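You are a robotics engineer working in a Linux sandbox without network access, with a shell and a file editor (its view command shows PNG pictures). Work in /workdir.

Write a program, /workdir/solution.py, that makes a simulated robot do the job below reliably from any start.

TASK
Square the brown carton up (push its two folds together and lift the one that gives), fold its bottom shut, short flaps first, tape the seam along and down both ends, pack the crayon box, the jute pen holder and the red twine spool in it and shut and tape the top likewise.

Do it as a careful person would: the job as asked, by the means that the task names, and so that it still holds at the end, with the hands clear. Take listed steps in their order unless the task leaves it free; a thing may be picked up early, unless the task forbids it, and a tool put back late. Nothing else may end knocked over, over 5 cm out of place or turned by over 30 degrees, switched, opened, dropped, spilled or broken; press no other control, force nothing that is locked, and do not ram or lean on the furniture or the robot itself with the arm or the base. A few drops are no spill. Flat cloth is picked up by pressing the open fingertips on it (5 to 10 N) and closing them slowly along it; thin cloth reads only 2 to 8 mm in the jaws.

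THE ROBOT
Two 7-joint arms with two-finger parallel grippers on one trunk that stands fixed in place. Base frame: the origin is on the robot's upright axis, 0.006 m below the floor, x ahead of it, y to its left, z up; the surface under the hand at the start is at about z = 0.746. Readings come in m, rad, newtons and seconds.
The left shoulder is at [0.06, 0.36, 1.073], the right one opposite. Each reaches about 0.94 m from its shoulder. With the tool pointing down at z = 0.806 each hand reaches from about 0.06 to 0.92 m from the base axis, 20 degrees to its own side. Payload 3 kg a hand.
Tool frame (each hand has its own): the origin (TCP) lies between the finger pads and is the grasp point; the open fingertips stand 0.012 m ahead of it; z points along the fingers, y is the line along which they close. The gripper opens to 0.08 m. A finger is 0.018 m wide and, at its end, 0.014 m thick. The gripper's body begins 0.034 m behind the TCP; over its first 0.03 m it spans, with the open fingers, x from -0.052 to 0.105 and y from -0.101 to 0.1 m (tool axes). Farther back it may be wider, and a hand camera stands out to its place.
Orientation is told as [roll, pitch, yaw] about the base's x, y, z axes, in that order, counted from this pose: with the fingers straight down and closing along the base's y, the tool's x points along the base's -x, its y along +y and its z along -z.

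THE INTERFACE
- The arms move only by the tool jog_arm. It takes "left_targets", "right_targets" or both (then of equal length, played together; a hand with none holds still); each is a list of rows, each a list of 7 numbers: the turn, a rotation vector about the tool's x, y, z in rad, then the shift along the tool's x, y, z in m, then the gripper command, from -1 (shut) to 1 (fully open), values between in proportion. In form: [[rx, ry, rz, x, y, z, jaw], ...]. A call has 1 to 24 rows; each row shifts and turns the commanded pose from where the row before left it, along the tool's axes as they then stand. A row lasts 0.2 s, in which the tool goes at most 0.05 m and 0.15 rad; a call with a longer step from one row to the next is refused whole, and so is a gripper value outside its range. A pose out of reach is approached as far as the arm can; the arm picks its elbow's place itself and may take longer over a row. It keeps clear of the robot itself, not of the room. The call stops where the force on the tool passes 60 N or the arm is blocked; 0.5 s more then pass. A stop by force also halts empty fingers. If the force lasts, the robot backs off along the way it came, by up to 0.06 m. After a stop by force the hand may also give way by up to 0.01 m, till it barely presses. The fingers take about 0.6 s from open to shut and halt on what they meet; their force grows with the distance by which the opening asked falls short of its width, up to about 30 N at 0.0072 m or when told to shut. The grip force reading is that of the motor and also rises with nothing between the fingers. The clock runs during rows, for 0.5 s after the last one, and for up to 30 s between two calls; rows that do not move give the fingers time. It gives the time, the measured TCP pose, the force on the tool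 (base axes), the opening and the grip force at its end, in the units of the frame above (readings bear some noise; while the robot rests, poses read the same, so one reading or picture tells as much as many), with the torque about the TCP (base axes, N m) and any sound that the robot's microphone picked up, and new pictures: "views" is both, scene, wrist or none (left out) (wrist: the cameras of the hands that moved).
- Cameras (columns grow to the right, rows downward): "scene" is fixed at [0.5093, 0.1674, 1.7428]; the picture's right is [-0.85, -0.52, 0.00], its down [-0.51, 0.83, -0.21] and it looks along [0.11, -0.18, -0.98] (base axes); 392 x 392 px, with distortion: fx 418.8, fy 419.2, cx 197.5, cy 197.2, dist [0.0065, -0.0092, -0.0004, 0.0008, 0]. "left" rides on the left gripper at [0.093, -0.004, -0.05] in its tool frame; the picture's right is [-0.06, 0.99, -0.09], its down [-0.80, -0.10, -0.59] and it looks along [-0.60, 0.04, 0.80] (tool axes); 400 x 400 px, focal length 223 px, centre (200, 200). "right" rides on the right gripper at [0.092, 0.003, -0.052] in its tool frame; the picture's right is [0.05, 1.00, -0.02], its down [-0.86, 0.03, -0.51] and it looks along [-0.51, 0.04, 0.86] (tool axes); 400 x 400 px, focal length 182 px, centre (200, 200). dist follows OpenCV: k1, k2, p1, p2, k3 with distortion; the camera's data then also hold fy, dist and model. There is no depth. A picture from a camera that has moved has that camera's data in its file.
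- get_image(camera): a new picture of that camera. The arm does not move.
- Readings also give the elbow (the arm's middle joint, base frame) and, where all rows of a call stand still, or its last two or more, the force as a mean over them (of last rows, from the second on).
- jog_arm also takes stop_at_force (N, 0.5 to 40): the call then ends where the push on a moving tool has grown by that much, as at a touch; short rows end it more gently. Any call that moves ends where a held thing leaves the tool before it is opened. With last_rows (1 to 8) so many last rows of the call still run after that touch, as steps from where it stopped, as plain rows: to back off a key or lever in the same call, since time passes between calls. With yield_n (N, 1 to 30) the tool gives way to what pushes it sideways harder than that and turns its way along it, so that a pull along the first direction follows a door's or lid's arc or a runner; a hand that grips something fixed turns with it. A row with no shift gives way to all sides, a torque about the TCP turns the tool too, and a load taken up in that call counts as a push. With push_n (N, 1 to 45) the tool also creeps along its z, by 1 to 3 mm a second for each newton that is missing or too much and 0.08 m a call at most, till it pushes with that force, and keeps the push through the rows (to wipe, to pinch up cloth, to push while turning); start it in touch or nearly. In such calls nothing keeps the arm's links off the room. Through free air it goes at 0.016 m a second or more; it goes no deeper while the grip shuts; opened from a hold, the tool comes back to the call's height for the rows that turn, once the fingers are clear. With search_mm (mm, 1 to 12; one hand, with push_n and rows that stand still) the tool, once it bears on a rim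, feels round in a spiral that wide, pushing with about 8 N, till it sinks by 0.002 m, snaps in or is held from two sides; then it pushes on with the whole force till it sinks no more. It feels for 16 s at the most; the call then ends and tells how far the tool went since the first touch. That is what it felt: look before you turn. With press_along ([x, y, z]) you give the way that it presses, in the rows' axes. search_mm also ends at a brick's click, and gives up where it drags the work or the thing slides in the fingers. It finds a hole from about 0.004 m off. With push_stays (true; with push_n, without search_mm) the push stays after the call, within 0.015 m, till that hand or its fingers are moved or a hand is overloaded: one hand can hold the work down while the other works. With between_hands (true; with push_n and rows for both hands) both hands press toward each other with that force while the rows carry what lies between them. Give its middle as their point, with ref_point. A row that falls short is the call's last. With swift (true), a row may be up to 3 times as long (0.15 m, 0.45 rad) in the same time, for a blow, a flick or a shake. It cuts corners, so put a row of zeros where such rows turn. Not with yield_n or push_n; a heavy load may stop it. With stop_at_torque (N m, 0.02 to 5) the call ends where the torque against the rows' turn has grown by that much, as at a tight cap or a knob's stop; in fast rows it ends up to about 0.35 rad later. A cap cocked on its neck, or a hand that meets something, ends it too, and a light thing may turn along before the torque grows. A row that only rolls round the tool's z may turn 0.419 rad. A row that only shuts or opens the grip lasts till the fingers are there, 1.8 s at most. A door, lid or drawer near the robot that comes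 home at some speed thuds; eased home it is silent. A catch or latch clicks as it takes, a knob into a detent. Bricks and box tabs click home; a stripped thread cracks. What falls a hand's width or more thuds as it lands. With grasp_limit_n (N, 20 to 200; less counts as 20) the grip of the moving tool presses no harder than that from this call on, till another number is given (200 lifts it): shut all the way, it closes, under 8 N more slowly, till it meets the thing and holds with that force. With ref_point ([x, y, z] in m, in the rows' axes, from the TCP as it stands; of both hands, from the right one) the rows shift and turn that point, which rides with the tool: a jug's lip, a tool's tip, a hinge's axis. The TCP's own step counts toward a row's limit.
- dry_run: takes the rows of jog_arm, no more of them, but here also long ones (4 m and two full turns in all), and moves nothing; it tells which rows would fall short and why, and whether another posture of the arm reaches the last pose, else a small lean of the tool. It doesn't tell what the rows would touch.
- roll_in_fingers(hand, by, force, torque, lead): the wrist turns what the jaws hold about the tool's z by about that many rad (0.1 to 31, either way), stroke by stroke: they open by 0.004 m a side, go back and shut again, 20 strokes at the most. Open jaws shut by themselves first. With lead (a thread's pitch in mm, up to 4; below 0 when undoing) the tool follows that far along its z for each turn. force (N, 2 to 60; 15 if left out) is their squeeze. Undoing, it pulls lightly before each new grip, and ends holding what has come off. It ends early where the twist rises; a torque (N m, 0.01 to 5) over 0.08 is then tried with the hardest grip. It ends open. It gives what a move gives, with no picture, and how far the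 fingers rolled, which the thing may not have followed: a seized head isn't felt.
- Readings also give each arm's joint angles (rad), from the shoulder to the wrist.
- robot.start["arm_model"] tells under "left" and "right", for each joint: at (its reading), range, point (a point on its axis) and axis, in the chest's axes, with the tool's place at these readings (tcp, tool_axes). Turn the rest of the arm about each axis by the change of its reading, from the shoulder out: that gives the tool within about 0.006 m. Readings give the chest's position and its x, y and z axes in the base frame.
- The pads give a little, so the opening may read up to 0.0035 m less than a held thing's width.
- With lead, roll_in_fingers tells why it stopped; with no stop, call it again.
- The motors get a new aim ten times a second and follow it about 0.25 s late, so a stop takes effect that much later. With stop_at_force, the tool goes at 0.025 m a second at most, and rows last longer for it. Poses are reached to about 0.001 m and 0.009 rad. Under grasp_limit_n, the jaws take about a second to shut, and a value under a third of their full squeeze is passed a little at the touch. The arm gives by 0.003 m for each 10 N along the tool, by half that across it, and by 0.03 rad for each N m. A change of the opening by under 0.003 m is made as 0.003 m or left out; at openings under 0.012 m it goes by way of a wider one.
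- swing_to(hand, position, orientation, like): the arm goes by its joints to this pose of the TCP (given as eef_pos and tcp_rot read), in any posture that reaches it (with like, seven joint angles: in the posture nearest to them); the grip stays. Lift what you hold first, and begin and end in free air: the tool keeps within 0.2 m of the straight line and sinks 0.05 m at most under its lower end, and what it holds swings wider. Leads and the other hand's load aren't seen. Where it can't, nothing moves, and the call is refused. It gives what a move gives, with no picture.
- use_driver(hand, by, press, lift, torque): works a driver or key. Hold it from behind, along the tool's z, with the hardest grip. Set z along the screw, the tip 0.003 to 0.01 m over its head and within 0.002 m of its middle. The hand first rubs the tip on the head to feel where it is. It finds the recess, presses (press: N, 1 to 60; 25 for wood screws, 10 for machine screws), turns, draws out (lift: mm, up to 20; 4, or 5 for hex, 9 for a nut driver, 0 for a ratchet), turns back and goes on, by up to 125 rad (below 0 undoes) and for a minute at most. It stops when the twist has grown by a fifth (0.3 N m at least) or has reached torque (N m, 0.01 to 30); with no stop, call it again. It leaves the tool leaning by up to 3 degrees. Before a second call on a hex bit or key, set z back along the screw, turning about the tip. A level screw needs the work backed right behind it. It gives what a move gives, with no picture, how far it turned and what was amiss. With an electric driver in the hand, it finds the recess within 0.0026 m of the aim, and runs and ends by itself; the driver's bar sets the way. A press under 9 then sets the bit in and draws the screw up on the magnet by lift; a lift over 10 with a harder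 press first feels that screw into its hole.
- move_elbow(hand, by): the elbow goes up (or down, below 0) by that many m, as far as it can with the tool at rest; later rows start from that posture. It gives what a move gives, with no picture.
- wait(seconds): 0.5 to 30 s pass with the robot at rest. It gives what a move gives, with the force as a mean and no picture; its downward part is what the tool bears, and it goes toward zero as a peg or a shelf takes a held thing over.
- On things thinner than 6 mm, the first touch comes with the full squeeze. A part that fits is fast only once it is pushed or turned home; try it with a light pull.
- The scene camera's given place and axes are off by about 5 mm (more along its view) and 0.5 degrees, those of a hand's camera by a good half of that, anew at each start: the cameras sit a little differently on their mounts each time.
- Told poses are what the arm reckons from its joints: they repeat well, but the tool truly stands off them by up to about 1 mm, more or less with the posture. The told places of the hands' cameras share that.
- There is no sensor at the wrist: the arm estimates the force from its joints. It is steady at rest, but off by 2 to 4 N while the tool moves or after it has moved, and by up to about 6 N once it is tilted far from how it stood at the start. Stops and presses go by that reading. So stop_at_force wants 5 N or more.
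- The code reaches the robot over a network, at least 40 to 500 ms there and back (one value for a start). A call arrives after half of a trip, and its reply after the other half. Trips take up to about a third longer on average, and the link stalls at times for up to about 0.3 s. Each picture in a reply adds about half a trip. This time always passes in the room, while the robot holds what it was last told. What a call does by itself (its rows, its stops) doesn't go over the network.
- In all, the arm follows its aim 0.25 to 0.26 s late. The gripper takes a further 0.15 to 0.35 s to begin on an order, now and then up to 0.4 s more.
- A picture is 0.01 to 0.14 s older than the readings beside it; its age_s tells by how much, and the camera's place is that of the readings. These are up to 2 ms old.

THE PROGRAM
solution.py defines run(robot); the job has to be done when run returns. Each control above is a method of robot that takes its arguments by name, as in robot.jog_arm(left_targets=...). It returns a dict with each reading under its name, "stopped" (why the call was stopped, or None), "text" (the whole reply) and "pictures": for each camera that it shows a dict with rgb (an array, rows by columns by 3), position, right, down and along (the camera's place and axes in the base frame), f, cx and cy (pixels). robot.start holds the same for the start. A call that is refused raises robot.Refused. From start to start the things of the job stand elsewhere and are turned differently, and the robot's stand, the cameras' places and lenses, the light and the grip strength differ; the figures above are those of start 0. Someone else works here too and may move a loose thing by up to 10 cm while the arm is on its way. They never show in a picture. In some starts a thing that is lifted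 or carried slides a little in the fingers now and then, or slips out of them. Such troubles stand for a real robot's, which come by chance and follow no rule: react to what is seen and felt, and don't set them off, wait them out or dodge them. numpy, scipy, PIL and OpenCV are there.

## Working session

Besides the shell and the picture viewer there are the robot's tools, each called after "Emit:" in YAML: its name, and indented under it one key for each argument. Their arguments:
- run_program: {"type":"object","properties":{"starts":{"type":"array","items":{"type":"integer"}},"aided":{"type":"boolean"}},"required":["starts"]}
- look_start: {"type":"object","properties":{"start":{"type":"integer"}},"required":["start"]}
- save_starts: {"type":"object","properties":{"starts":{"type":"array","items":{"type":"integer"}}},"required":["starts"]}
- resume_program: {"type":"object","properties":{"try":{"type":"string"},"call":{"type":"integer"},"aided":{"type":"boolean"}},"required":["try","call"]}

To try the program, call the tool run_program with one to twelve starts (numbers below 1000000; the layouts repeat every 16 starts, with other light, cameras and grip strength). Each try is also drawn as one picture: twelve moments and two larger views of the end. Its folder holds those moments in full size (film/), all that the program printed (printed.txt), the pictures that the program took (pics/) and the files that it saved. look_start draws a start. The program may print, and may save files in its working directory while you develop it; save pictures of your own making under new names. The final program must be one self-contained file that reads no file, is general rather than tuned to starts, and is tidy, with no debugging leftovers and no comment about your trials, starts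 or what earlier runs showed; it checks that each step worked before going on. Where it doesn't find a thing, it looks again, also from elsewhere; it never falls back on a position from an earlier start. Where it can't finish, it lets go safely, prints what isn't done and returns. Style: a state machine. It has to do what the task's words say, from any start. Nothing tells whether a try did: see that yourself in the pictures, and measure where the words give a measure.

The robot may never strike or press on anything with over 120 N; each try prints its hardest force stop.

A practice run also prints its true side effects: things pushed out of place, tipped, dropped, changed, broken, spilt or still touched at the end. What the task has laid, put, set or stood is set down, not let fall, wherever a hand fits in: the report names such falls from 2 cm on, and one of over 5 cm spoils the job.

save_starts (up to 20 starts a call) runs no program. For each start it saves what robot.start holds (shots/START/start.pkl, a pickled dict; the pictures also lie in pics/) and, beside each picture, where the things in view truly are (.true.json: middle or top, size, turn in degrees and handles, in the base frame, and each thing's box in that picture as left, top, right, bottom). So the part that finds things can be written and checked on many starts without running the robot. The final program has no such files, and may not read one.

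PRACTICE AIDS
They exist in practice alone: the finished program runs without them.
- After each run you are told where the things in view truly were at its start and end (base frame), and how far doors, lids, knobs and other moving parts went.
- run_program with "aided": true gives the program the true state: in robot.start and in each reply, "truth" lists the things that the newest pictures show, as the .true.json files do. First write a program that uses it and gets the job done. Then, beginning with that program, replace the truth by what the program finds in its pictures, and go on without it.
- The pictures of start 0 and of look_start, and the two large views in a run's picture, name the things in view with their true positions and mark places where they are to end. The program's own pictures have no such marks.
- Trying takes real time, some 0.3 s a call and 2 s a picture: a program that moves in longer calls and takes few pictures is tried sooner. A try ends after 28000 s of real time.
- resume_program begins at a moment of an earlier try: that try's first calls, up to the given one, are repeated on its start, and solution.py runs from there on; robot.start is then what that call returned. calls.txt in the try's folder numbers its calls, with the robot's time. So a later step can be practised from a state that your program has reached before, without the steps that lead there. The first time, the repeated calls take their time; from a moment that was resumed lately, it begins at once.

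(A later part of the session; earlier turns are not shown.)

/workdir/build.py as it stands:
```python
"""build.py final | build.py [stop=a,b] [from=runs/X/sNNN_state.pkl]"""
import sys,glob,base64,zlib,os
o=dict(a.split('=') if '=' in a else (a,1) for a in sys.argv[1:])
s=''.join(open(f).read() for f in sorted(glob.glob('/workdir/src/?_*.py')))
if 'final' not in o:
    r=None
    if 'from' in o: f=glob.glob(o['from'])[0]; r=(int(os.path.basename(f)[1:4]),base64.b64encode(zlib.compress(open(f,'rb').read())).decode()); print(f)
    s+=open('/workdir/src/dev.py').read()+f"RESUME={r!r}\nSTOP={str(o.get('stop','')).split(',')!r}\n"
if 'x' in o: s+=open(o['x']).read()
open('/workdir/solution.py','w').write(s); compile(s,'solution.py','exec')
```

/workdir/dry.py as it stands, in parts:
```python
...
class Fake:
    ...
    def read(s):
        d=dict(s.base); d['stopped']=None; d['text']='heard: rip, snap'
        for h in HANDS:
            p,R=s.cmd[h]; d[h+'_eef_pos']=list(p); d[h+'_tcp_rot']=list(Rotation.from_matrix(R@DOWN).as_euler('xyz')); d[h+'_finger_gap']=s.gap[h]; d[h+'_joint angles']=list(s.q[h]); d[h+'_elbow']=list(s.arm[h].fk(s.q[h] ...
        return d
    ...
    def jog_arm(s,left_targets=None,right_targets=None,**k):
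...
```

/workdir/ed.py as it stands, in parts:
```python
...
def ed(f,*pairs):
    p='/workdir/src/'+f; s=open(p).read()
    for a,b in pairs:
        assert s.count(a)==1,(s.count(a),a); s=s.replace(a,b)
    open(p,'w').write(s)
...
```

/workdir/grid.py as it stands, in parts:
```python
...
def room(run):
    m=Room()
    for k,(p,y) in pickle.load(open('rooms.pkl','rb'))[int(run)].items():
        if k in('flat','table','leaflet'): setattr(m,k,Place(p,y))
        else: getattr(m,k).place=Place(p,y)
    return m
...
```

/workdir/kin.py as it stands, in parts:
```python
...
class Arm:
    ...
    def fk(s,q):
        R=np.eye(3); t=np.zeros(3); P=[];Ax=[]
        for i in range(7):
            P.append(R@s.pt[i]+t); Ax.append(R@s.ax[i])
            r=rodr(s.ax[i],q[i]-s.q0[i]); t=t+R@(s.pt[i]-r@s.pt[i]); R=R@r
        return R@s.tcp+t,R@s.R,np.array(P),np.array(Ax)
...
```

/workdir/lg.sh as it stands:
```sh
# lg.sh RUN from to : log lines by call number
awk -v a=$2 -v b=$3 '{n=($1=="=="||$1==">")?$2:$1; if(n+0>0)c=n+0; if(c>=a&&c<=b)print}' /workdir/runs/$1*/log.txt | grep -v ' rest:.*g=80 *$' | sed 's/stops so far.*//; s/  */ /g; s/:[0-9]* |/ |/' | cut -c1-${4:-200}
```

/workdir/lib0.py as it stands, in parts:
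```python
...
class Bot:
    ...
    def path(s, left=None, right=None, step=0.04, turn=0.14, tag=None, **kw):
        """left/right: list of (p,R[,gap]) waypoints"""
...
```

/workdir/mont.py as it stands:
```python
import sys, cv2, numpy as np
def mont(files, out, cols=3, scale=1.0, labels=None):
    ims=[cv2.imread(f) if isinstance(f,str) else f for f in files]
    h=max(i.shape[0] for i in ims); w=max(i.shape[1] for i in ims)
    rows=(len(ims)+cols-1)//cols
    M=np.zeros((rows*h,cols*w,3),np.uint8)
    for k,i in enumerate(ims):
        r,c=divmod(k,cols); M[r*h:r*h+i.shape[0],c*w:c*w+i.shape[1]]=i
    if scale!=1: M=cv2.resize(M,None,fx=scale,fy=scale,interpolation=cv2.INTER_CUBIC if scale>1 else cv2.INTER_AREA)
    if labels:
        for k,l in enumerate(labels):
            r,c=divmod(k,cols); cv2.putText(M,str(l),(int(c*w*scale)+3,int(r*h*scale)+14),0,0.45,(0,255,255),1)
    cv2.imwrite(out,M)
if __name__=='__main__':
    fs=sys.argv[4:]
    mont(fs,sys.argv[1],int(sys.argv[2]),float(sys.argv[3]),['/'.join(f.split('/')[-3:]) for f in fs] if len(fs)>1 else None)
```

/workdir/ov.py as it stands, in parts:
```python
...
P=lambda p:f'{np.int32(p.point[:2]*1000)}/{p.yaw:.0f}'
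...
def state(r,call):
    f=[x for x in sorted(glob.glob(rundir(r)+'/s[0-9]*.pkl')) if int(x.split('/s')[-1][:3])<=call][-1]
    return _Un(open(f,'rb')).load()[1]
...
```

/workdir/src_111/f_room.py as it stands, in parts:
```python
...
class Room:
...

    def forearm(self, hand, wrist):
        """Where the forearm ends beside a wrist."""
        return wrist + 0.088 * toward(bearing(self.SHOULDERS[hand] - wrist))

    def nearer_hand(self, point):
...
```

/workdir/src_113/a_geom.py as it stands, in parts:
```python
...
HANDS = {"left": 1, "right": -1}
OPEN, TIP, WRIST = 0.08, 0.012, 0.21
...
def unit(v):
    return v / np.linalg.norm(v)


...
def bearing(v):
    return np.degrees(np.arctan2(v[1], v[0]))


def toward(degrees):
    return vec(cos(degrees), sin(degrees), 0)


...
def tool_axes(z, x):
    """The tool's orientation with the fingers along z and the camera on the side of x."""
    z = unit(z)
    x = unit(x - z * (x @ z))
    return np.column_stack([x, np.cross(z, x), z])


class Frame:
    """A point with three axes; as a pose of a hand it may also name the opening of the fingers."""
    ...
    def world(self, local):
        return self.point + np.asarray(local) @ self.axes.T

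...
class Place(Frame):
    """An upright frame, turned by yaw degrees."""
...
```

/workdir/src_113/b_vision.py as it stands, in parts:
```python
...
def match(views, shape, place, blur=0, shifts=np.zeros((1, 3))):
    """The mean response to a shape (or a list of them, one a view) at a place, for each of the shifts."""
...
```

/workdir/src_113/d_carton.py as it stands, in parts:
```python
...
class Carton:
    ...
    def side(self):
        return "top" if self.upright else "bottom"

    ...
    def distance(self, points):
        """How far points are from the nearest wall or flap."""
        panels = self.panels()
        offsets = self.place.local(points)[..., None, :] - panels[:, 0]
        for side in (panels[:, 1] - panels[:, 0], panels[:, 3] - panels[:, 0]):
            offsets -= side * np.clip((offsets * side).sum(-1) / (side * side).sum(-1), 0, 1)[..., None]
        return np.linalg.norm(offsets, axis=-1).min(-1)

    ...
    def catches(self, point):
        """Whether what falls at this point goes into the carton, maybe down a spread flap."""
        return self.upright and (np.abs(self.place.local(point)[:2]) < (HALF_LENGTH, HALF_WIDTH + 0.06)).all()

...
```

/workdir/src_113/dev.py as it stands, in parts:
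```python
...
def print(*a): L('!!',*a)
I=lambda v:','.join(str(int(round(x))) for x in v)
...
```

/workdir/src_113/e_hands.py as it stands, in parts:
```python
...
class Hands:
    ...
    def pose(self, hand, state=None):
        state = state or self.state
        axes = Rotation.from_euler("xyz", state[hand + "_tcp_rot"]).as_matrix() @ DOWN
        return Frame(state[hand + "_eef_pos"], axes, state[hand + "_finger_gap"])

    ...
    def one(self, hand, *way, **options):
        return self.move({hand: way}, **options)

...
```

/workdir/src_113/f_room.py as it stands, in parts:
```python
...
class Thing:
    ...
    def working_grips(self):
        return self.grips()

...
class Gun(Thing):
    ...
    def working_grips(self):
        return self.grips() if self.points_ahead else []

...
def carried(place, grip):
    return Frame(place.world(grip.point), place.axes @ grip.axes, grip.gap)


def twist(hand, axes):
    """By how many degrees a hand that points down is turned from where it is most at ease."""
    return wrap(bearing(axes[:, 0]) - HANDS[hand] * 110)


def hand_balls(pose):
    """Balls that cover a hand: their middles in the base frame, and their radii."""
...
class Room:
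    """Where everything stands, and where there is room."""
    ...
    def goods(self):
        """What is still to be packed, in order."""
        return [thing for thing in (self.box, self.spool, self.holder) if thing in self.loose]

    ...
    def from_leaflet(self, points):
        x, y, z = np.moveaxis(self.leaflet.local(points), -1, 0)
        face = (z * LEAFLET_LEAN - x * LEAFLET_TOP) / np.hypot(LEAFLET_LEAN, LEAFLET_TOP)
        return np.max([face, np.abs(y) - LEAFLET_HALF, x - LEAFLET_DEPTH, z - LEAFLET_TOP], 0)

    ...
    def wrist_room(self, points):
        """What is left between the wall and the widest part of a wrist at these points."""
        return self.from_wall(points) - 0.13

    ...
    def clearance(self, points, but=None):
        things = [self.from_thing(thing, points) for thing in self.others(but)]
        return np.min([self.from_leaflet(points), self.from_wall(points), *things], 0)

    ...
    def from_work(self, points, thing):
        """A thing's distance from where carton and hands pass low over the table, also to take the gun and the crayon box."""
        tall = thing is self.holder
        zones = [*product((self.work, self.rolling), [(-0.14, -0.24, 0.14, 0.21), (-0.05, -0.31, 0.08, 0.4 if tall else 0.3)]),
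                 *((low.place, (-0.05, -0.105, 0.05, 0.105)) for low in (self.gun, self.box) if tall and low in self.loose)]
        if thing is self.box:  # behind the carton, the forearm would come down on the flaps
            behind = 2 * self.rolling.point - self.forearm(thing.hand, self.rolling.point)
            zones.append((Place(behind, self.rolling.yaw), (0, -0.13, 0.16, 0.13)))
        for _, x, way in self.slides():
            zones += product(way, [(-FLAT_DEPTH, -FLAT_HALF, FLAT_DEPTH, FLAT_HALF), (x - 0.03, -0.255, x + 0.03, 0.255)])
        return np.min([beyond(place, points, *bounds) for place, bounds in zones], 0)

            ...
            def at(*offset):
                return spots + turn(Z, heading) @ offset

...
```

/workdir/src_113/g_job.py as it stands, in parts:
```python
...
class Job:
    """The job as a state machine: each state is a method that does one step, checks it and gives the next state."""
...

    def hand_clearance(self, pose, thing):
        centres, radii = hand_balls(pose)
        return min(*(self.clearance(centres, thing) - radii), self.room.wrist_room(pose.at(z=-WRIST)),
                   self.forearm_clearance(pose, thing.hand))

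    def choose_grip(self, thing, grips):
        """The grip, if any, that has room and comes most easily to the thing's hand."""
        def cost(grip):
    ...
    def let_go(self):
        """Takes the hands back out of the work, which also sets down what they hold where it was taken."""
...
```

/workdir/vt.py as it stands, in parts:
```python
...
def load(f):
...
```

View /workdir/v/a.png

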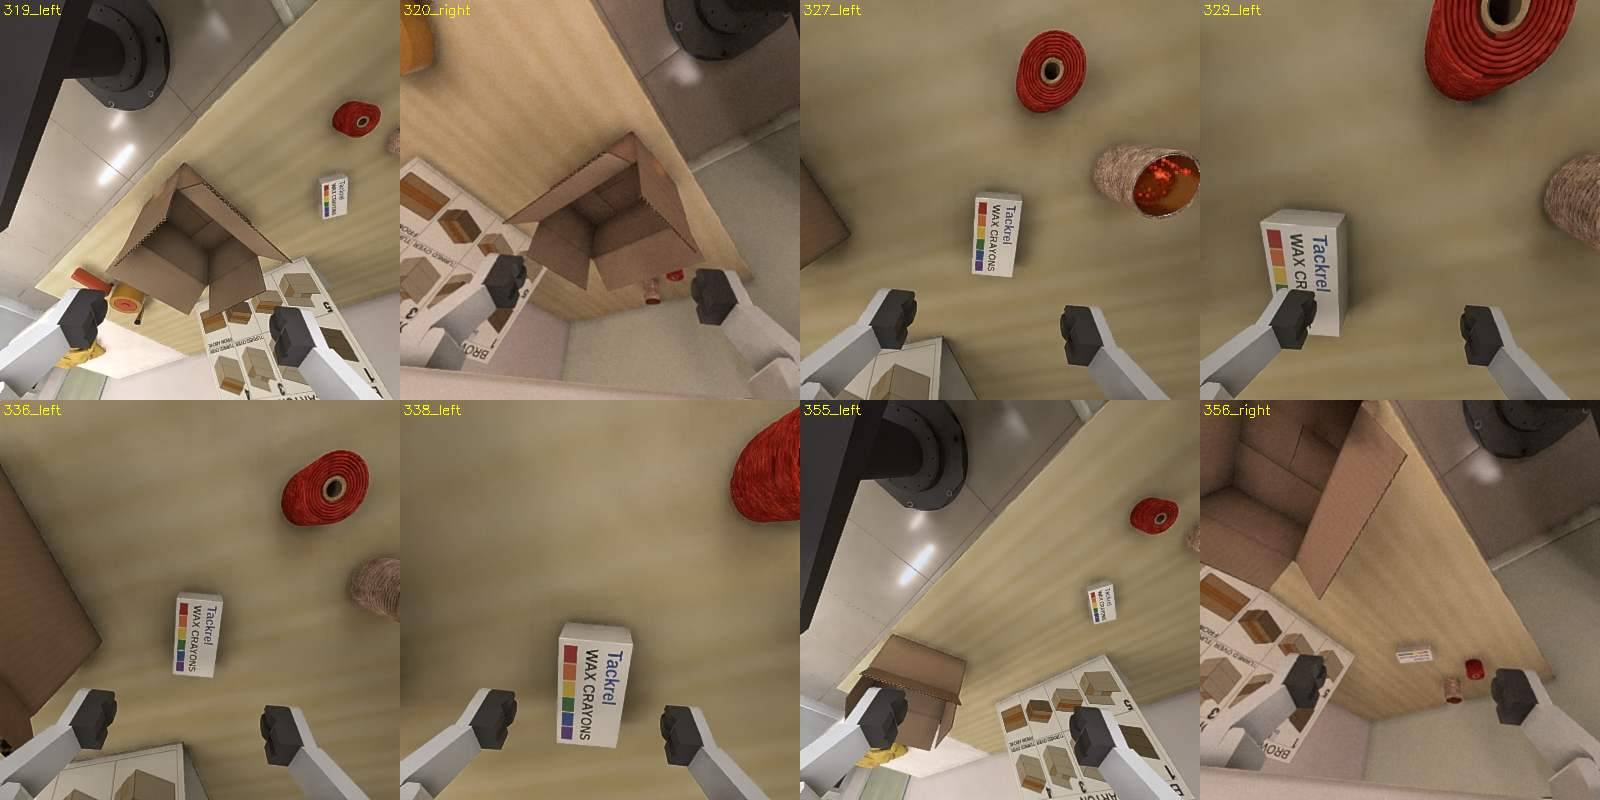

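```bash
cd /workdir && sed -n 305,326p runs/113_start1010/calls.txt | tr '\n' ';'; echo; bash lg.sh 114_start1010 504 556 175
```

```text
305 640.4 s jog_arm;306 641.5 s swing_to;307 642.5 s swing_to;308 643.0 s get_image;309 643.5 s get_image;310 647.3 s jog_arm;311 648.7 s swing_to;312 650.1 s swing_to;313 650.4 s get_image;314 650.9 s get_image;315 655.0 s jog_arm;316 657.6 s swing_to;317 661.2 s swing_to;318 661.5 s get_image;319 662.0 s get_image;320 664.2 s jog_arm;321 665.3 s jog_arm;322 668.2 s jog_arm;323 669.7 s swing_to;324 672.3 s swing_to;325 672.6 s get_image;326 673.2 s get_image;
 504 lay_strip | r 355,9,967 e=-1,2,1 r=2 F=-14,-2,-3 g=22 T=1.50 snap gun:387,10,949/-1/t90
 505 lay_strip | r 328,10,968 e=3,2,2 r=0 F=-5,-1,-2 g=22 T=0.19 gun:361,11,952/-2/t90
 506 leave_seam | l 485,243,967 F=2,0,1 g=60 
 507 tape | r 328,9,1078 e=3,1,1 r=0 F=-6,-2,-2 g=22 T=0.30 gun:361,10,1061/-2/t90
 508 tape | r 563,-279,1091 e=43,151,45 r=75 F=-2,-1,2 g=0 thud row 16 (right hand): the held thing left the tool; the comma 
!! tape: stopped in row 16 (right hand): the held thing left the tool; the commanded pose is now the measured one
 509 let_go | l 486,243,967 F=0,1,0 g=60 
 510 let_go | r 563,-279,1091 F=-2,-1,2 g=0 
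== 510 recover t=1056 BB=90 FB=90 LB=90 RB=90 BT=90 FT=90 LT=91 RT=92 LW=87 carton:550,79,792/-2/t90 wall:552,-75,792/0 box:550,4,753/-92 spool:551,35,786/-37 holder:547,-37,7
 > 515 fitted 0.28 along 551,3,738/-1.6 (90, 90, 90, 90) skew -3 moved 2,1 err 0,1
== 515 retrieve t=1062 BB=90 FB=90 LB=90 RB=90 BT=90 FT=90 LT=91 RT=92 LW=87
 516 make_way | l 350,270,1080 F=0,-2,1 g=80 
 517 look_down | r 556,-286,1047 F=0,-1,-1 g=80 gun:810,-225,764/-86/t176
 519 look_down | r 556,-286,1048 F=-1,-1,-1 g=80 
 > 520 find tape gun 0.20 768,-188,738/-110.2
 > 520 find tape gun 0.11 772,-194,738/-83.4
 > 520 find tape gun 0.23 733,-237,738/160.8
 > 520 find tape gun 0.11 690,-151,738/-91.9
 > 520 find tape gun 0.13 752,-223,738/-35.6
 > 520 hunt ToppledGun 733,-237,738/160.8
 521 make_way | l 350,270,1080 F=1,0,2 g=80 
 524 approach | r 765,-228,1045 F=1,-2,0 g=80 leaflet:967,-122,870/-91
 526 approach | r 766,-228,954 F=1,-3,0 g=80 
 > 527 find tape gun 0.16 754,-228,738/168.3
 > 527 find tape gun 0.23 776,-235,738/176.7
 > 527 polish 776,-235,738/176.7 []
 528 retrace | r 764,-229,1045 F=1,-1,-1 g=80 
 dry right hand would fall short: row 1 (row 1: the arm is stretched; short by 0.011 m and 0.07 rad; another posture of the arm reaches the last pose)
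 531 unwind | r 763,-229,1044 e=-2,-1,0 r=16 F=2,-2,0 g=80 
 531 approach | r 763,-229,1044 e=-41,-11,0 r=163 F=2,-2,0 g=80 
!! retrieve: the right hand fell short
 532 retrace | r 765,-229,1045 F=1,-2,1 g=80 
 533 let_go | l 350,269,1080 F=0,0,0 g=80 
 534 let_go | r 765,-229,1044 F=1,-2,1 g=80 
== 534 recover t=1090 BB=90 FB=90 LB=90 RB=90 BT=90 FT=90 LT=91 RT=92 LW=87
 > 539 fitted 0.29 along 551,3,738/-1.4 (90, 90, 90, 90) skew -3 moved 0,0 err 0,1
== 539 retrieve t=1094 BB=90 FB=90 LB=90 RB=90 BT=90 FT=90 LT=91 RT=92 LW=87
 540 make_way | l 349,270,1080 F=0,-1,2 g=80 
 541 look_down | r 741,-244,1048 F=0,-2,-4 g=80 
 543 look_down | r 741,-243,1048 F=1,0,-1 g=80 
 > 544 find tape gun 0.26 798,-179,738/-104.1
 > 544 find tape gun 0.44 826,-181,738/-87.7
 > 544 find tape gun 0.21 769,-238,738/-188.0
 > 544 find tape gun 0.18 811,-338,738/-120.5
 > 544 find tape gun 0.14 815,-113,738/165.0
 > 544 hunt FlippedGun 826,-181,738/-87.7
 545 make_way | l 350,269,1080 F=-1,0,1 g=80 
 548 approach | r 822,-86,991 F=0,-1,-4 g=55 
 550 approach | r 821,-86,900 F=1,-1,-4 g=55 
 > 551 find tape gun 0.38 825,-183,738/-84.8
 > 551 find tape gun 0.37 824,-179,738/-84.8
 > 551 polish 825,-183,738/-85.0 []
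 552 approach | r 817,-88,820 F=-1,-1,-4 g=55 
 > 553 find tape gun 0.38 825,-181,738/-85.0
 > 553 find tape gun 0.32 822,-181,738/-85.9
 > 553 polish 825,-181,738/-84.6 []
 554 take | r 817,-86,772 F=-1,-1,-4 g=55 the right forearm leant on something, up to 7 N
!! retrieve: the right forearm leant on something, up to 7 N
 555 retrace | r 816,-89,818 F=0,-2,-4 g=55 the right forearm leant on something, up to 13 N
 556 retrace | r 821,-86,900 F=-2,-1,-4 g=55 
```

```bash
cd /workdir && python3 - <<'E'
import glob,os
p=sorted(os.path.basename(x) for x in glob.glob('runs/113_start1010/pics/*.png'))[3:]
c=[l.split() for l in open('runs/113_start1010/calls.txt')]
g=[x for x in c if x[-1]=='get_image']
print(len(p),len(g)); print([(a,b[0]) for a,b in zip(p,g) if 326<int(a[:3])<357])
n=int([b for a,b in zip(p,g) if a.startswith('338')][0][0])
print([' '.join(x) for x in c[n-1:n+16]])
E
cat > t.py <<'E'
from ov import *
import re
from kin import Arm
st=pickle.load(open(sorted(glob.glob('shots/*/start.pkl'))[0],'rb'))
A={h:Arm(st,h) for h in HANDS}
out=[]
for d in sorted(glob.glob('runs/1[01][0-9]_*')+glob.glob('runs/09[28]_*')):
    try: L=open(d+'/log.txt').read().splitlines(); J={int(l.split()[0]):re.findall(r'\[.*?\]',l) for l in open(d+'/joints.txt')}
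    except Exception: continue
    seen=set()
    for l in L:
        m=re.match(r'\s+(\d+) (take|put):\d+ \| (\w)',l)
        if not m: continue
        n=int(m[1]); h='left' if m[3]=='l' else 'right'
        try: S=state(d[5:],n); c=S.get('carton'); c and c.distance(Z)
        except Exception: continue
        if c is None or n not in J: continue
        q=np.array(eval(J[n][0 if h=='left' else 2])); p,R,Pp,Ax=A[h].fk(q)
        key=(m[2],tuple(np.round(p,1)),'leant' in l)
        if key in seen or c.catches(p): continue
        seen.add(key); a=Ax[5]*np.sign(Ax[5][1])
        out.append((*(float(c.distance(Pp[4]+k*a)) for k in (-.075,0,.075)),float(S['room'].from_leaflet(Pp[4])),d[5:],n,m[2],h,p.round(2),Pp[4].round(2),'LEANT'*('leant' in l)))
out.sort(key=lambda o:min(o[:3]))
for i,o in enumerate(out):
    if i<16 or o[-1]: print('%.3f %.3f %.3f leaf %.2f'%o[:4],*o[4:])
E
python3 t.py
```

```text
77 77
[('327_left.png', '281'), ('329_left.png', '283'), ('336_left.png', '290'), ('338_left.png', '292'), ('355_left.png', '308'), ('356_right.png', '309')]
['292 606.3 s get_image', '293 610.0 s jog_arm', '294 612.8 s jog_arm', '295 616.9 s jog_arm', '296 620.0 s jog_arm', '297 622.6 s jog_arm', '298 626.9 s jog_arm', '299 628.9 s jog_arm', '300 632.4 s jog_arm', '301 634.2 s jog_arm', '302 636.0 s jog_arm', '303 637.1 s jog_arm', '304 638.1 s jog_arm', '305 640.4 s jog_arm', '306 641.5 s swing_to', '307 642.5 s swing_to', '308 643.0 s get_image']
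0.051 0.103 0.173 leaf 0.26 110_start137 266 take left [0.7  0.25 0.77] [0.59 0.25 0.96] 
0.052 0.110 0.180 leaf 0.27 111_start121 284 take left [0.7  0.26 0.77] [0.59 0.25 0.96] 
0.052 0.108 0.178 leaf 0.27 111_start121 265 take left [0.71 0.26 0.77] [0.59 0.26 0.96] LEANT
0.053 0.093 0.154 leaf 0.27 107_start121 338 take left [0.7  0.26 0.77] [0.58 0.25 0.96] LEANT
0.053 0.110 0.180 leaf 0.27 101_start105 256 take left [0.7  0.25 0.77] [0.59 0.25 0.96] 
0.054 0.095 0.156 leaf 0.27 107_start121 337 take left [0.7  0.26 0.77] [0.59 0.25 0.96] 
0.142 0.080 0.055 leaf 0.33 098_start136 297 take right [ 0.61 -0.43  0.76] [ 0.53 -0.41  0.97] 
0.161 0.101 0.057 leaf 0.24 114_start1010 554 take right [ 0.82 -0.09  0.77] [ 0.66 -0.15  0.92] LEANT
0.074 0.109 0.169 leaf 0.28 110_start149 242 take left [0.66 0.2  0.77] [0.6  0.2  0.98] 
0.075 0.136 0.205 leaf 0.31 114_start1010 337 take left [0.73 0.25 0.76] [0.66 0.24 0.97] 
0.083 0.135 0.202 leaf 0.28 107_start141 292 take left [0.78 0.22 0.77] [0.72 0.21 0.99] 
0.084 0.112 0.157 leaf 0.27 112_start121 337 take left [0.65 0.23 0.77] [0.59 0.24 0.98] 
0.086 0.144 0.212 leaf 0.29 106_start125 231 take left [0.78 0.22 0.77] [0.72 0.22 0.98] 
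0.221 0.151 0.086 leaf 0.28 101_start100 212 take right [ 0.77 -0.21  0.76] [ 0.68 -0.23  0.97] 
0.087 0.143 0.212 leaf 0.29 111_start157 234 take left [0.78 0.22 0.77] [0.72 0.21 0.98] 
0.087 0.143 0.212 leaf 0.29 092_start61 229 take left [0.78 0.22 0.77] [0.72 0.21 0.99] 
```

```bash
cd /workdir; cat > solution.py <<'E'
import numpy as np
from scipy.spatial.transform import Rotation
def run(robot):
    def show(r):
        T={t['name']:t for t in r.get('truth',[])} if isinstance(r.get('truth',[]),list) else r['truth']
        o=[(k[13:],np.round(v.get('middle',v.get('top')),3).tolist()) for k,v in T.items() if k in('brown carton','brown carton front top flap','brown carton back wall')]
        print(np.round(r['left_eef_pos'],3),np.round(r['left_wrist_force']),o,[l for l in r['text'].splitlines() if 'leant' in l])
    s=robot.start; print(s['left_joint angles'],s['left_tcp_rot'])
    R=Rotation.from_euler('xyz',s['left_tcp_rot']).as_matrix()@np.diag([-1,1,-1.])
    show(robot.jog_arm(left_targets=[[0,0,0,0,0,0,-1]],views='both'))
    for i in range(6):
        show(robot.jog_arm(left_targets=[[0,0,0,*map(float,R.T@[0,0,.033]),-1]],views='both'))
E
```

```text
(no output)
```

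Emit:
resume_program:
  try: "113_start1010"
  call: 294
  aided: true

```text
start 1010: the program crashed; ended at 614 s after 1 calls; force stops 0; side effects: order crayons is still touched; carton back top is still touched; picture: runs/115_start1010/film.png
truly, at the start (base frame, m): brown carton middle [0.585, -0.027, 0.739], turned -109.0 degrees; crayon box middle [0.727, 0.205, 0.749], turned -14.0 degrees; brown carton inside top [0.54, -0.012, 0.815], turned -109.0 degrees; jute pen holder middle [0.5, 0.183, 0.771], turned -106.0 degrees; red twine spool middle [0.597, 0.23, 0.759], turned -38.0 degrees; brown carton back top flap middle [0.623, -0.199, 0.748], turned to 0.0 degrees (shut 90.0, open 0.0); brown carton right top flap middle [0.608, -0.231, 0.741], turned to -0.0 degrees (shut 90.0, open 0.0); brown carton back wall middle [0.536, -0.169, 0.748], turned to 178.0 degrees (shut 90.0, open 0.0); brown carton right wall middle [0.525, -0.203, 0.741], turned to 2.0 degrees (shut 90.0, open 0.0); brown carton front top flap middle [0.671, -0.057, 0.739], turned to 0.0 degrees (shut 90.0, open 0.0); carton leaflet middle [0.928, -0.128, 0.87], turned -97.0 degrees; brown carton left top flap middle [0.679, -0.022, 0.745], turned to 0.0 degrees (shut 90.0, open 0.0); brown carton left bottom flap middle [0.513, 0.034, 0.745], turned to 0.0 degrees (shut 90.0, open 0.0); red tape gun middle [0.556, -0.422, 0.766], turned -11.0 degrees; brown carton back bottom flap middle [0.45, -0.14, 0.748], turned to 0.0 degrees (shut 90.0, open 0.0); brown carton left wall middle [0.596, 0.006, 0.745], turned to 2.0 degrees (shut 90.0, open 0.0)
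truly, at the end (base frame, m): crayon box middle [0.691, 0.188, 0.749], turned -28.0 degrees; brown carton inside top [0.518, -0.002, 0.813], turned -16.0 degrees; brown carton front top flap middle [0.56, 0.146, 0.756], turned to -46.4 degrees (shut 90.0, open 0.0); brown carton front bottom flap middle [0.52, 0.005, 0.775], turned to 90.3 degrees (shut 90.0, open 0.0); brown carton right bottom flap middle [0.592, -0.025, 0.814], turned to 89.9 degrees (shut 90.0, open 0.0); brown carton back top flap middle [0.547, 0.078, 0.954], turned to -47.6 degrees (shut 90.0, open 0.0); brown carton back wall middle [0.53, 0.015, 0.901], turned to 92.5 degrees (shut 90.0, open 0.0); brown carton back bottom flap middle [0.52, -0.021, 0.848], turned to 90.2 degrees (shut 90.0, open 0.0); brown carton left wall middle [0.426, 0.07, 0.829], turned to 87.5 degrees (shut 90.0, open 0.0); brown carton left bottom flap middle [0.45, 0.015, 0.811], turned to 89.9 degrees (shut 90.0, open 0.0); red tape gun middle [0.556, -0.421, 0.766], turned -11.0 degrees; carton leaflet middle [0.928, -0.128, 0.87], turned -97.0 degrees
truly, parts that move: brown carton back top flap turns from 90 (shut) to 0 (open) degrees: 0 at the start, -96.5 to 0.8 on the way, -47.6 at the end; brown carton right top flap turns from 90 (shut) to 0 (open) degrees: -0 at the start, -0 to -0 on the way, 0 at the end; brown carton back wall turns from 90 (shut) to 0 (open) degrees: 178 at the start, 84.3 to 178 on the way, 92.5 at the end; brown carton right wall turns from 90 (shut) to 0 (open) degrees: 2 at the start, 2 to 95.7 on the way, 87.5 at the end; brown carton front top flap turns from 90 (shut) to 0 (open) degrees: 0 at the start, -97.4 to 0.9 on the way, -46.4 at the end; brown carton left top flap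 turns from 90 (shut) to 0 (open) degrees: 0 at the start, 0 to 0 on the way, 0 at the end; brown carton left bottom flap turns from 90 (shut) to 0 (open) degrees: 0 at the start, 0 to 170.1 on the way, 89.9 at the end; brown carton back bottom flap turns from 90 (shut) to 0 (open) degrees: 0 at the start, 0 to 90.3 on the way, 90.2 at the end
[0.312, 0.773, -0.054, 1.744, 0.002, 0.798, -0.216] [-0.002, 0.176, -0.485]
Traceback (most recent call last):
  File "solution.py", line 10, in run
    show(robot.jog_arm(left_targets=[[0,0,0,0,0,0,-1]],views='both'))
    ~~~~^^^^^^^^^^^^^^^^^^^^^^^^^^^^^^^^^^^^^^^^^^^^^^^^^^^^^^^^^^^^^
  File "solution.py", line 6, in show
    o=[(k[13:],np.round(v.get('middle',v.get('top')),3).tolist()) for k,v in T.items() if k in('brown carton','brown carton front top flap','brown carton back wall')]
               ~~~~~~~~^^^^^^^^^^^^^^^^^^^^^^^^^^^^^^^^
TypeError: unsupported operand type(s) for *: 'NoneType' and 'float'
```

```bash
cd /workdir && python3 build.py && cat > t2.py <<'E'
from ov import *
import re
from kin import Arm
st=pickle.load(open(sorted(glob.glob('shots/*/start.pkl'))[0],'rb'))
A={h:Arm(st,h) for h in HANDS}
D=[]
for d in sorted(glob.glob('runs/1[01][0-9]_*')+glob.glob('runs/09[2-9]_*')):
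    try: L=open(d+'/log.txt').read().splitlines(); J={int(l.split()[0]):re.findall(r'\[.*?\]',l) for l in open(d+'/joints.txt')}
    except Exception: continue
    last=0
    for l in L:
        m=re.match(r'\s+(\d+) (take):\d+ \| (\w)',l)
        if not m or int(m[1]) not in J: continue
        n=int(m[1]); h='left' if m[3]=='l' else 'right'
        if n!=last+1: D.append((d[5:],n,h,np.array(eval(J[n][0 if h=='left' else 2]))))
        last=n
D.append(('113',294,'left',np.array([0.312, 0.773, -0.054, 1.744, 0.002, 0.798, -0.216])))
E=[];I=[]
for d,n,h,q in D:
    p,R,Pp,Ax=A[h].fk(q); z=R[:,2]; w=p-WRIST*z; u=unit(Pp[4]-w); b=Pp[4]-.075*HANDS[h]*unit(np.cross(z,u)); o=toward(bearing(Room.SHOULDERS[h]-w))
    e=[]
    for k,s in ((0,0),(.5,0),(1,0),(1.4,0),(.5,-.1),(1,-.1),(.5,.1),(1,.1)):
        v=o+k*Z+s*HANDS[h]*np.cross(o,Z); ax=tool_axes(z,v)
        if ax[:,0]@o<0: ax=tool_axes(z,-v)
        e.append(np.linalg.norm(w+ax@(.088,-.075*HANDS[h],0)-b))
    E.append(e); I.append((d,n,h,p.round(2),z.round(2),q[[2,4,5]],np.round(e[:4],3)))
E=np.array(E); print(len(E)); print(np.percentile(E,[50,90,97,100],axis=0)); far=np.array([i[3][0]>.6 for i in I]); print(np.percentile(E[far],[50,90,97,100],axis=0))
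for i in np.argsort(-E[:,2])[:8]: print(*I[i])
print(*I[-1]); print(*[i for i in I if i[0][:3]=='114' and i[1]==554][0])
E
python3 t2.py; sed -n 116,178p src/f_room.py; sed -n 1,66p src/f_room.py
```

```text
779
[[0.013 0.012 0.01  0.011 0.014 0.011 0.017 0.018]
 [0.046 0.036 0.032 0.031 0.037 0.03  0.044 0.041]
 [0.068 0.057 0.046 0.046 0.055 0.043 0.06  0.056]
 [0.093 0.093 0.093 0.093 0.104 0.104 0.083 0.083]]
[[0.01  0.009 0.008 0.009 0.012 0.009 0.012 0.014]
 [0.03  0.02  0.018 0.02  0.027 0.021 0.026 0.028]
 [0.04  0.026 0.027 0.036 0.033 0.029 0.034 0.034]
 [0.075 0.051 0.047 0.07  0.061 0.047 0.044 0.056]]
096_start104 355 right [ 0.25 -0.79  0.76] [-0.  0. -1.] [-2.213 -1.244  0.658] [0.093 0.093 0.093 0.093]
096_start104 221 right [ 0.25 -0.79  0.76] [-0.  0. -1.] [-2.224 -1.232  0.644] [0.093 0.093 0.093 0.093]
098_start136 381 right [ 0.5  -0.92  0.75] [ 0.17  0.01 -0.98] [ 1.126 -1.264  1.   ] [0.062 0.07  0.08  0.087]
096_start104 154 right [ 0.25 -0.79  0.76] [-0.  0. -1.] [-2.473 -0.979  0.442] [0.079 0.079 0.078 0.078]
096_start104 288 right [ 0.25 -0.79  0.76] [-0.01 -0.   -1.  ] [-2.512 -0.942  0.426] [0.076 0.076 0.075 0.075]
101_start103 337 left [0.42 0.34 0.8 ] [ 0.04 -0.08 -1.  ] [-0.23   0.829  0.157] [0.071 0.066 0.061 0.057]
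107_start135 387 left [0.41 0.34 0.8 ] [ 0.04 -0.08 -1.  ] [-0.18   0.775  0.143] [0.066 0.062 0.057 0.053]
101_start94 305 left [0.41 0.31 0.8 ] [ 0.03 -0.09 -1.  ] [-0.274  0.789  0.176] [0.067 0.062 0.057 0.053]
113 294 left [0.66 0.2  0.76] [-0.16  0.08 -0.98] [-0.054  0.002  0.798] [0.003 0.003 0.004 0.005]
114_start1010 554 right [ 0.82 -0.09  0.77] [ 0.47  0.04 -0.88] [-0.066 -0.271  0.267] [0.023 0.011 0.014 0.052]

    period, askew = 360, 20

    def __init__(self, thing, shape, spin, grips, width):
        self.name, self.hand, self.squeeze, self.width = thing.name, thing.hand, thing.squeeze, width
        x, y, self.radius, _ = thing.discs()[0]
        self.middle, axes = vec(x, y, 0), turn(Y, -90) @ turn(Z, spin)
        self.lie = Frame(self.radius * Z - axes @ self.middle, axes)
        self.own_shape, self.own_grips = shape, grips

    def shape(self):
        return posed(self.own_shape, self.lie)

    def grips(self):
        return [carried(self.lie, grip) for grip in self.own_grips]

    def ways(self, grip):
        """The hand's way up from here, and down to where the thing is let go: askew, but so that it sinks on its foot."""
        axes = self.lie.axes.T @ grip.axes
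        onward = toward(bearing(axes[:, 2]))
        rim, tilt = self.middle + self.radius * onward, turn(np.cross(Z, onward), self.askew)
        last = Frame(rim + tilt @ (self.lie.local(grip.point) - rim), tilt @ axes, 0)
        return [grip.shifted(0.1 * Z, 0)], [last.shifted(0.12 * Z), last]


class ToppledGun(Toppled):
    """The tape gun on its edge. It is taken by its roll, from the side with that bearing."""

    sure, askew = 0.22, 45

    def __init__(self, gun, spin, side):
        grips = [Frame(vec(*GUN_HUB[:2], 0.028) + 0.036 * toward(side), tool_axes(-toward(side), toward(side + quarter)), OPEN)
                 for quarter in (-90, 90)]
        super().__init__(gun, edgewise_shape(-spin), spin, grips, 0.054)


class FlippedGun(Thing):
    """The tape gun with its plate up."""

    name, period, hand, width, far_grips, presses = Gun.name, Gun.period, Gun.hand, Gun.width, Gun.far_grips, Gun.presses

    def shape(self):
        return posed(GUN_FROM_BELOW, Frame(0.058 * Z, turn(X, 180)))

    def discs(self):
        return [(x, -y, radius, height) for x, y, radius, height in Gun().discs()]

    def grips(self):
        return [Frame((-0.088, 0, 0.023), tool_axes(-Z, end * X), 0.06) for end in (-1, 1)]

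    def ways(self, grip):
        """Held lightly by the end of its handle, it swings between the fingers: up to hang, and down on its other side."""
        length = GUN_ROLLER[0] - grip.point[0]

        def raised(angle, axes, drag=0.0):
            x = GUN_ROLLER[0] - length * cos(angle) + drag * sin(angle)
            return Frame((x, 0, 0.029 * cos(angle) + (length + 0.012) * sin(angle)), axes, 0)

        up = [raised(angle, grip.axes) for angle in range(10, 91, 10)]
        # Its foot is dragged a little on the way down, so that it cannot stand against the hand like a strut.
        down = [raised(angle, turn(Y, -angle / 3) @ turn(Z, 180) @ grip.axes, 0.05) for angle in range(90, -1, -10)]
        return [*up, up[-1].shifted(0.03 * Z)], [down[0].shifted(0.03 * Z), *down]

LEANS = (-20, 0, 25, 45)


class Thing:
    """Something that is picked up. Its discs (x, y, radius, height) cover it; grips are hand poses in its frame."""

    sizes = slack = ()
    period, squeeze, sure, hand, place = 0, 20, 0.27, "left", None

    def find(self, views, around, shifts, step):
        return search(views, self.shape(*self.sizes), around, shifts, step, self.period / 2, 15)[0]

    def cover(self):
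        discs = np.array(self.discs(), float)
        discs[:, :2] = self.place.world(discs[:, :3] * (1, 1, 0))[:, :2]
        return discs

    def hull(self, place=None):
        rims = [circle((x, y, z), radius + 0.003, 12)[:, :3] for x, y, radius, height in self.discs() for z in (0, height)]
        return (place or self.place).world(np.vstack(rims))

    def working_grips(self):
        return self.grips()

    def far_grips(self):
        """Grips that reach farther than the others, but are only good for dragging the thing."""
        return []

    def presses(self):
        """Poses with the fingertips on the thing's top, which reach farther still."""
        return []

    def tumbles(self):
        """The thing in the other ways in which it may lie after a fall."""
        return []


class Gun(Thing):
    name, period, squeeze, sure, hand, width = "tape gun", 360, 200, 0.45, "right", 0.022
    points_ahead = property(lambda self: abs(wrap(self.place.yaw - 20)) < 110)

    def shape(self):
        return GUN

    def discs(self):
        return [(*GUN_HUB[:2], 0.056, 0.06), (0.145, -0.012, 0.035, 0.056), (*GUN_ROLLER[:2], 0.02, 0.056),
                *((x, 0, 0.016, 0.042) for x in (-0.095, -0.06, -0.025, 0.01))]

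    def grips(self):
        """With the camera on the robot's side, so that the wrist can turn the gun to point ahead."""
        return [Frame((GUN_GRIP, 0, 0.029), tool_axes(-Z, -X if self.points_ahead else X), 0.06)]

    def far_grips(self):
        return [Frame((x, 0, 0.033), leaning(toward(side), lean, end * X), 0.055) for end in (-1, 1) for x, side, lean in
                ((-0.02, 0, 0), (-0.02, 90, 28), (-0.02, -90, 28), (-0.095, 90, 28), (-0.095, -90, 28), (-0.095, 180, 28))]

    def presses(self):
        return [touching(leaning(toward(side), 45, -toward(side)), 0.02, vec(GUN_HUB[0], 0, 0.057), Z) for side in range(0, 360, 15)]

    def working_grips(self):
        return self.grips() if self.points_ahead else []

    def tumbles(self):
        yield FlippedGun()
        for spin, side in ((68, -99), (141, -99), (-83, 83)):
            yield ToppledGun(self, spin, side)
```

```bash
cd /workdir && sed -n 13,110p src/g_job.py; grep -n "def bring_back" -A19 src/g_job.py; sed -n 66,85p src/dev.py | cut -c1-200
```

```text
    # Looking

    def rest(self, place, height, bearings=(130, -130)):
        """Both hands go to either side above a place, and give their views of it."""
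        poses = {hand: Frame(place.point + 0.2 * outward + height * Z, leaning(outward, 5, outward), OPEN)
                 for hand, outward in zip(HANDS, (toward(place.yaw + angle) for angle in bearings))}
        with suppress(Shortfall):
            self.hands.move({hand: [pose] for hand, pose in poses.items()})
        for hand, pose in poses.items():
            self.hands.relax(hand, pose)
        self.hands.trail.clear()
        return [self.hands.view(hand) for hand in HANDS]

    def stand_back(self):
        """Raises the hands out of the scene camera's way, to another place each time."""
        x, y, z = next(self.lookouts)
        self.hands.both(lambda side: [Frame((x, side * y, z), DOWN, OPEN)])
        self.hands.trail.clear()

    def make_way(self, hand):
        """Takes the other hand out of this one's way."""
        other, side = next(pair for pair in HANDS.items() if pair[0] != hand)
        self.hands.one(other, Frame((0.35, side * 0.27, 1.08), self.hands.aim[other].axes))

    def see_flat(self):
        room = self.room
        views = self.rest(Place(room.flat.point, room.flat.yaw / 2), 0.3)
        score, place = search(views, FLAT, room.flat, square_grid(0.13, 0.13, 0.012), 0.012, 45, 5)[0]
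        if score < 0.25:
            raise Setback("the flat carton is not where it was")
        shift, room.flat = place.distance(room.flat), place
        return shift

    def see_carton(self, views=None, **expected):
        """Looks at the carton, from other sides too if it shows poorly, and takes the best look."""
        carton, looks = replace(self.carton, **expected), []
        for bearings, sure in (((130, -130), 0.26), ((90, -90), 0.24), ((160, -50), 0.21)):
            looks.append(carton.fitted(views or self.rest(carton.place, 0.34 if carton.upright else 0.4, bearings)))
            score, seen = max(looks, key=lambda look: look[0])
            if score > sure:
                self.carton = seen
                return seen
            views = None
        raise Setback("the carton does not stand as it should")

    def see_thing(self, thing, span=0.13):
        """Looks for a thing near where it was, from where its hand is, and tells whether it is there."""
        views = [self.hands.view(thing.hand)]
        shifts = square_grid(span, span, 0.008)
        near = thing.find(views, thing.place, square_grid(0.016, 0.016, 0.008), 0.008)
        far = thing.find(views, thing.place, shifts[self.room.clearance(thing.place.world(shifts), thing) > 0.015], 0.008)
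        there = near[0] > 0.8 * thing.sure
        moved = far[0] > max(thing.sure, near[0] + 0.08 * there)
        if there or moved:
            place, thing.sizes = polish(views, thing.shape, (far if moved else near)[1], type(thing).sizes, thing.slack)
            thing.place = Place(place.point, place.yaw if thing.period else thing.place.yaw)
        return there or moved

    def seek(self, forms, views, near=None, beside=None):
        """The score, place and form of the best match on the table, near a place or else where beside(spots) > 0."""
        room, step = self.room, 0.024 if forms[0] is self.room.gun else 0.012
        bodies = [room.leaflet.world(LEAFLET[:, :3]), *(thing.hull() for thing in room.others(forms[0]))]
        for view, body in product(views, bodies + ([self.carton.hull()] if self.carton else [])):
            view.hide(body)
        middle = near or room.table.moved(0.28)
        shifts = square_grid(0.17, 0.17, step) if near else square_grid(0.29, TABLE_HALF, step)
        free = room.clearance(middle.world(shifts), forms[0]) > 0.015
        if beside:
            free &= beside(middle.world(shifts)) > 0
        return max(((*form.find(views, middle, shifts[free], step), form) for form in forms), key=lambda found: found[0])

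    def look_down(self, place):
        """Two views of a place from the nearer hand, turned two ways."""
        hand = self.room.nearer_hand(place.point)
        self.make_way(hand)
        for camera in (HANDS[hand] * Y, -X):
            self.hands.one(hand, Frame(self.room.lookout(hand, place.point), tool_axes(-Z, camera), OPEN))
            yield self.hands.view(hand)

    def hunt(self, thing):
        """Looks for a thing where it was last and then all over the table, and gives it as it lies, if it is found."""
        forms, tried = [thing, *thing.tumbles()], []
        place = Place((*thing.place.point[:2], self.room.table.point[2]))
        for _ in range(4):
            if tried:
                self.stand_back()
                views = [View(self.hands.picture("scene")), *map(self.hands.view, HANDS)]
                place = self.seek(forms, views, beside=lambda spots: np.linalg.norm(spots[:, None] - tried, axis=2).min(1) - 0.06)[1]
            tried.append(place.point)
            score, place, form = self.seek(forms, list(self.look_down(place)), near=place)
            self.hands.trail.clear()
            if score > form.sure:
                thing.place = form.place = place
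                return form
        return None

    # Getting ready

372:    def bring_back(self):
373-        """The hands straddle two opposite corners of a carton that has been pushed away, and slide it to the work place."""
374-        place, work = self.carton.place, self.room.work
375-
376-        def hold(side, off, rise=0.0):
377-            outward, corner = side * toward(135), vec(-side * HALF_LENGTH, side * HALF_WIDTH, self.carton.top - 0.018 + rise)
378-            return touching(leaning(outward, 12 if side > 0 else 0, outward), 0.05, corner + (off - 0.025) * outward, outward)
379-
380-        def through(*stations, **pace):
381-            self.hands.both(lambda side: [carried(at, hold(side, *how)) for at, *how in stations], **pace)
382-
383-        through((place, 0.018, 0.08), (place, 0.018))
384-        through(*((at, -0.002) for at in (place, *place.way_to(work))), (work, 0.018), step=0.008)
385-        self.hands.trail.clear()
386-        through((work, 0.018, 0.12))
387-        if not self.see_carton(place=work).place.near(work, 0.03, 10):
388-            raise Setback("the carton did not come along")
389-        return self.tape
390-
391-    def swivel(self, stance):
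    spyon(View,'red_share',lambda r,*a:f'{r:.3f}')
    spyon(Carton,'tape_contrast',lambda r,*a:I(r*100))
    spyon(Thing,'find',lambda r,*a:f'{a[0].name} {r[0]:.2f} {P(r[1])}')
    spyon(globals(),'polish',lambda r,*a:f'{P(r[0])} {np.round(r[1]*1000,1)}')
    spyon(Job,'hunt',lambda r,j,*a:r and f'{type(r).__name__} {P(r.place)}')
    spyon(Job,'see_flat',lambda r,j,*a:P(j.room.flat))
    spyon(Room,'choose_work_place',lambda r,m:f'work {P(m.work)} flat {P(m.flat)} table {P(m.table)} leaflet {P(m.leaflet)}')
    job=Job(spy); first=None
    if RESUME:
        name,d,hd=_Un(io.BytesIO(zlib.decompress(base64.b64decode(RESUME[1])))).load(); d['lost']=d.get('lost') or d.pop('dropped',None); job.__dict__.update(d); job.hands.__dict__.update(hd); first=g
    spy.job=job; st=Job.step
    def step(j,state):
        name=spy.state=state.__name__; L(f"== {spy.n} {name} t={j.hands.state['t']:.0f}",spy.truth())
        f=open(f's{spy.n:03d}_{name}.pkl','wb'); _Pk(f).dump((name,{k:v for k,v in j.__dict__.items() if k!='hands'},{k:v for k,v in j.hands.__dict__.items() if k not in('robot','state')})); f.close()
        if name in STOP and spy.n>(RESUME[0] if RESUME else 0): return None
        return st(j,state)
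    Job.step=step
    try: job.run(first)
    except Exception: L('EXC',traceback.format_exc()[-900:])
    L('== end',spy.n,spy.truth())
```

```bash
cd /workdir && cp src_111/g_job.py src_111/f_room.py src/ && python3 - <<'E'
from ed import *
ed('g_job.py',('''    def hand_clearance(self, pose, thing):
        wrist, (centres, radii) = pose.at(z=-WRIST), hand_balls(pose)
        forearm = self.carton.distance(self.room.forearm(thing.hand, wrist)) - 0.08 if self.carton else 1
        return min(*(self.clearance(centres, thing) - radii), self.room.wrist_room(wrist), forearm)
''','''    def hand_clearance(self, pose, thing):
        """The room that is left round hand and forearm, also on the way down past a flap that hangs over."""
        centres, radii = hand_balls(pose)
        hand = self.clearance(np.array([centres, centres + 0.04 * Z]), thing) - radii
        forearm = self.carton.distance(self.room.forearm(thing.hand, pose)).min() - 0.08 if self.carton else 1
        return min(hand.min(), self.room.wrist_room(pose.at(z=-WRIST)), forearm)
'''),('''        self.hands.one(other, Frame((0.35, side * 0.27, 1.08), self.hands.aim[other].axes))
''','''        aside = 0.27 + (max(side * self.carton.place.point[1], 0) if self.carton else 0)
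        self.hands.one(other, Frame((0.35, side * aside, 1.08), self.hands.aim[other].axes))
'''))
ed('f_room.py',('''    def forearm(self, hand, wrist):
        """Where the forearm ends beside a wrist."""
        return wrist + 0.088 * toward(bearing(self.SHOULDERS[hand] - wrist))
''','''    def forearm(self, hand, pose):
        """Where the forearm ends beside a hand's wrist: at its joint, and at the bulge on its inner side."""
        wrist = pose.at(z=-WRIST)
        axes = tool_axes(pose.axes[:, 2], toward(bearing(self.SHOULDERS[hand] - wrist)) + 0.7 * Z)
        return Frame(wrist, axes).world(np.array([(0.088, 0, 0), (0.088, -0.075 * HANDS[hand], 0)]))
'''),('''            behind = 2 * self.rolling.point - self.forearm(thing.hand, self.rolling.point)
''','''            behind = self.rolling.point + 0.088 * toward(bearing(self.rolling.point - self.SHOULDERS[thing.hand]))
'''))
E
cat > t.py <<'E'
from ov import *
from ov import _Un
G={}; exec(''.join(open(f).read() for f in sorted(glob.glob('src_111/?_*.py'))),G)
class _U2(pickle.Unpickler):
    def persistent_load(s,k): return G[k]
class H: reaches=lambda *a:True
n=0
for f in sorted(sum((glob.glob(f'runs/{r}_*/s*_{s}.pkl') for r in ('11[014]','10[1367]','098') for s in ('pack','tape')),[])):
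    if 'check' in f: continue
    r=[]
    for U,J in ((_U2,G['Job']),(_Un,Job)):
        S=U(open(f,'rb')).load()[1]; j=J.__new__(J); j.__dict__.update(S); j.hands=H()
        if not j.room.goods and 'pack' in f: r=[(0,1)]*2; break
        t=j.room.goods[0] if 'pack' in f else j.room.gun; g=j.choose_grip(t,t.working_grips())
        if g is None: r.append((None,0)); continue
        p=carried(t.place,g); r.append((round(twist(t.hand,p.axes)),round(float(j.hand_clearance(p,t)),3)))
    n+=1
    if r[0][0]!=r[1][0] or r[1][1]<.004: print(f[5:-4],int(f.split('start')[1].split('/')[0])%16,t.name,P(t.place),*r)
print(n)
E
python3 t.py
```

```text
101_start105/s247_pack 9 crayon box [675 242]/26 (-84, 0.04) (96, 0.013)
101_start95/s253_pack 15 twine spool [539 257]/-0 (25, 0.024) (-50, 0.015)
103_start111/s247_pack 15 twine spool [540 259]/-1 (9, 0.016) (-21, 0.015)
106_start127/s246_pack 15 twine spool [539 275]/-1 (24, 0.021) (54, 0.02)
107_start121/s328_pack 9 crayon box [675 242]/28 (-82, 0.017) (98, 0.01)
107_start121/s357_pack 9 crayon box [675 240]/27 (-83, 0.018) (97, 0.012)
107_start121/s378_pack 9 crayon box [673 239]/28 (-82, 0.018) (98, 0.01)
107_start121/s407_pack 9 crayon box [672 240]/28 (-82, 0.017) (98, 0.009)
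107_start133/s292_pack 5 twine spool [573 340]/-3 (-8, 0.023) (-38, 0.015)
110_start137/s257_pack 9 crayon box [672 238]/26 (-84, 0.03) (96, 0.004)
110_start143/s252_pack 15 twine spool [536 272]/-0 (25, 0.02) (55, 0.016)
111_start121/s256_pack 9 crayon box [675 241]/28 (-82, 0.037) (98, 0.008)
111_start121/s275_pack 9 crayon box [675 240]/27 (-83, 0.039) (97, 0.013)
111_start159/s242_pack 15 twine spool [538 274]/-1 (9, 0.015) (-21, 0.016)
114_start1010/s328_pack 2 crayon box [739 219]/-73 (-3, 0.005) (-3, -0.002)
542
```

```bash
cd /workdir && sed -n 283,290p runs/113_start1010/calls.txt | tr '\n' ';'; cat > x.py <<'E'
_run=Job.run
def _r(j,first=None):
    j.hands.aim={h:j.hands.pose(h) for h in HANDS}; j.hands.trail.clear(); z=j.room.table.point[2]
    j.room.box.place=Place((.691,.188,z),-28); j.room.spool.place=Place((.6,.344,z),0); j.room.holder.place=Place((.711,.392,z),0)
    j.room.gun.place=j.gun_home
    j.let_go(); return _run(j,j.recover)
Job.run=_r
E
python3 build.py from=runs/114_start1010/s328_pack.pkl stop=raise_long x=x.py
```

```text
283 594.9 s get_image;284 597.2 s jog_arm;285 599.1 s jog_arm;286 599.4 s dry_run;287 600.7 s jog_arm;288 601.9 s move_elbow;289 603.5 s jog_arm;290 603.8 s get_image;runs/114_start1010/s328_pack.pkl
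```

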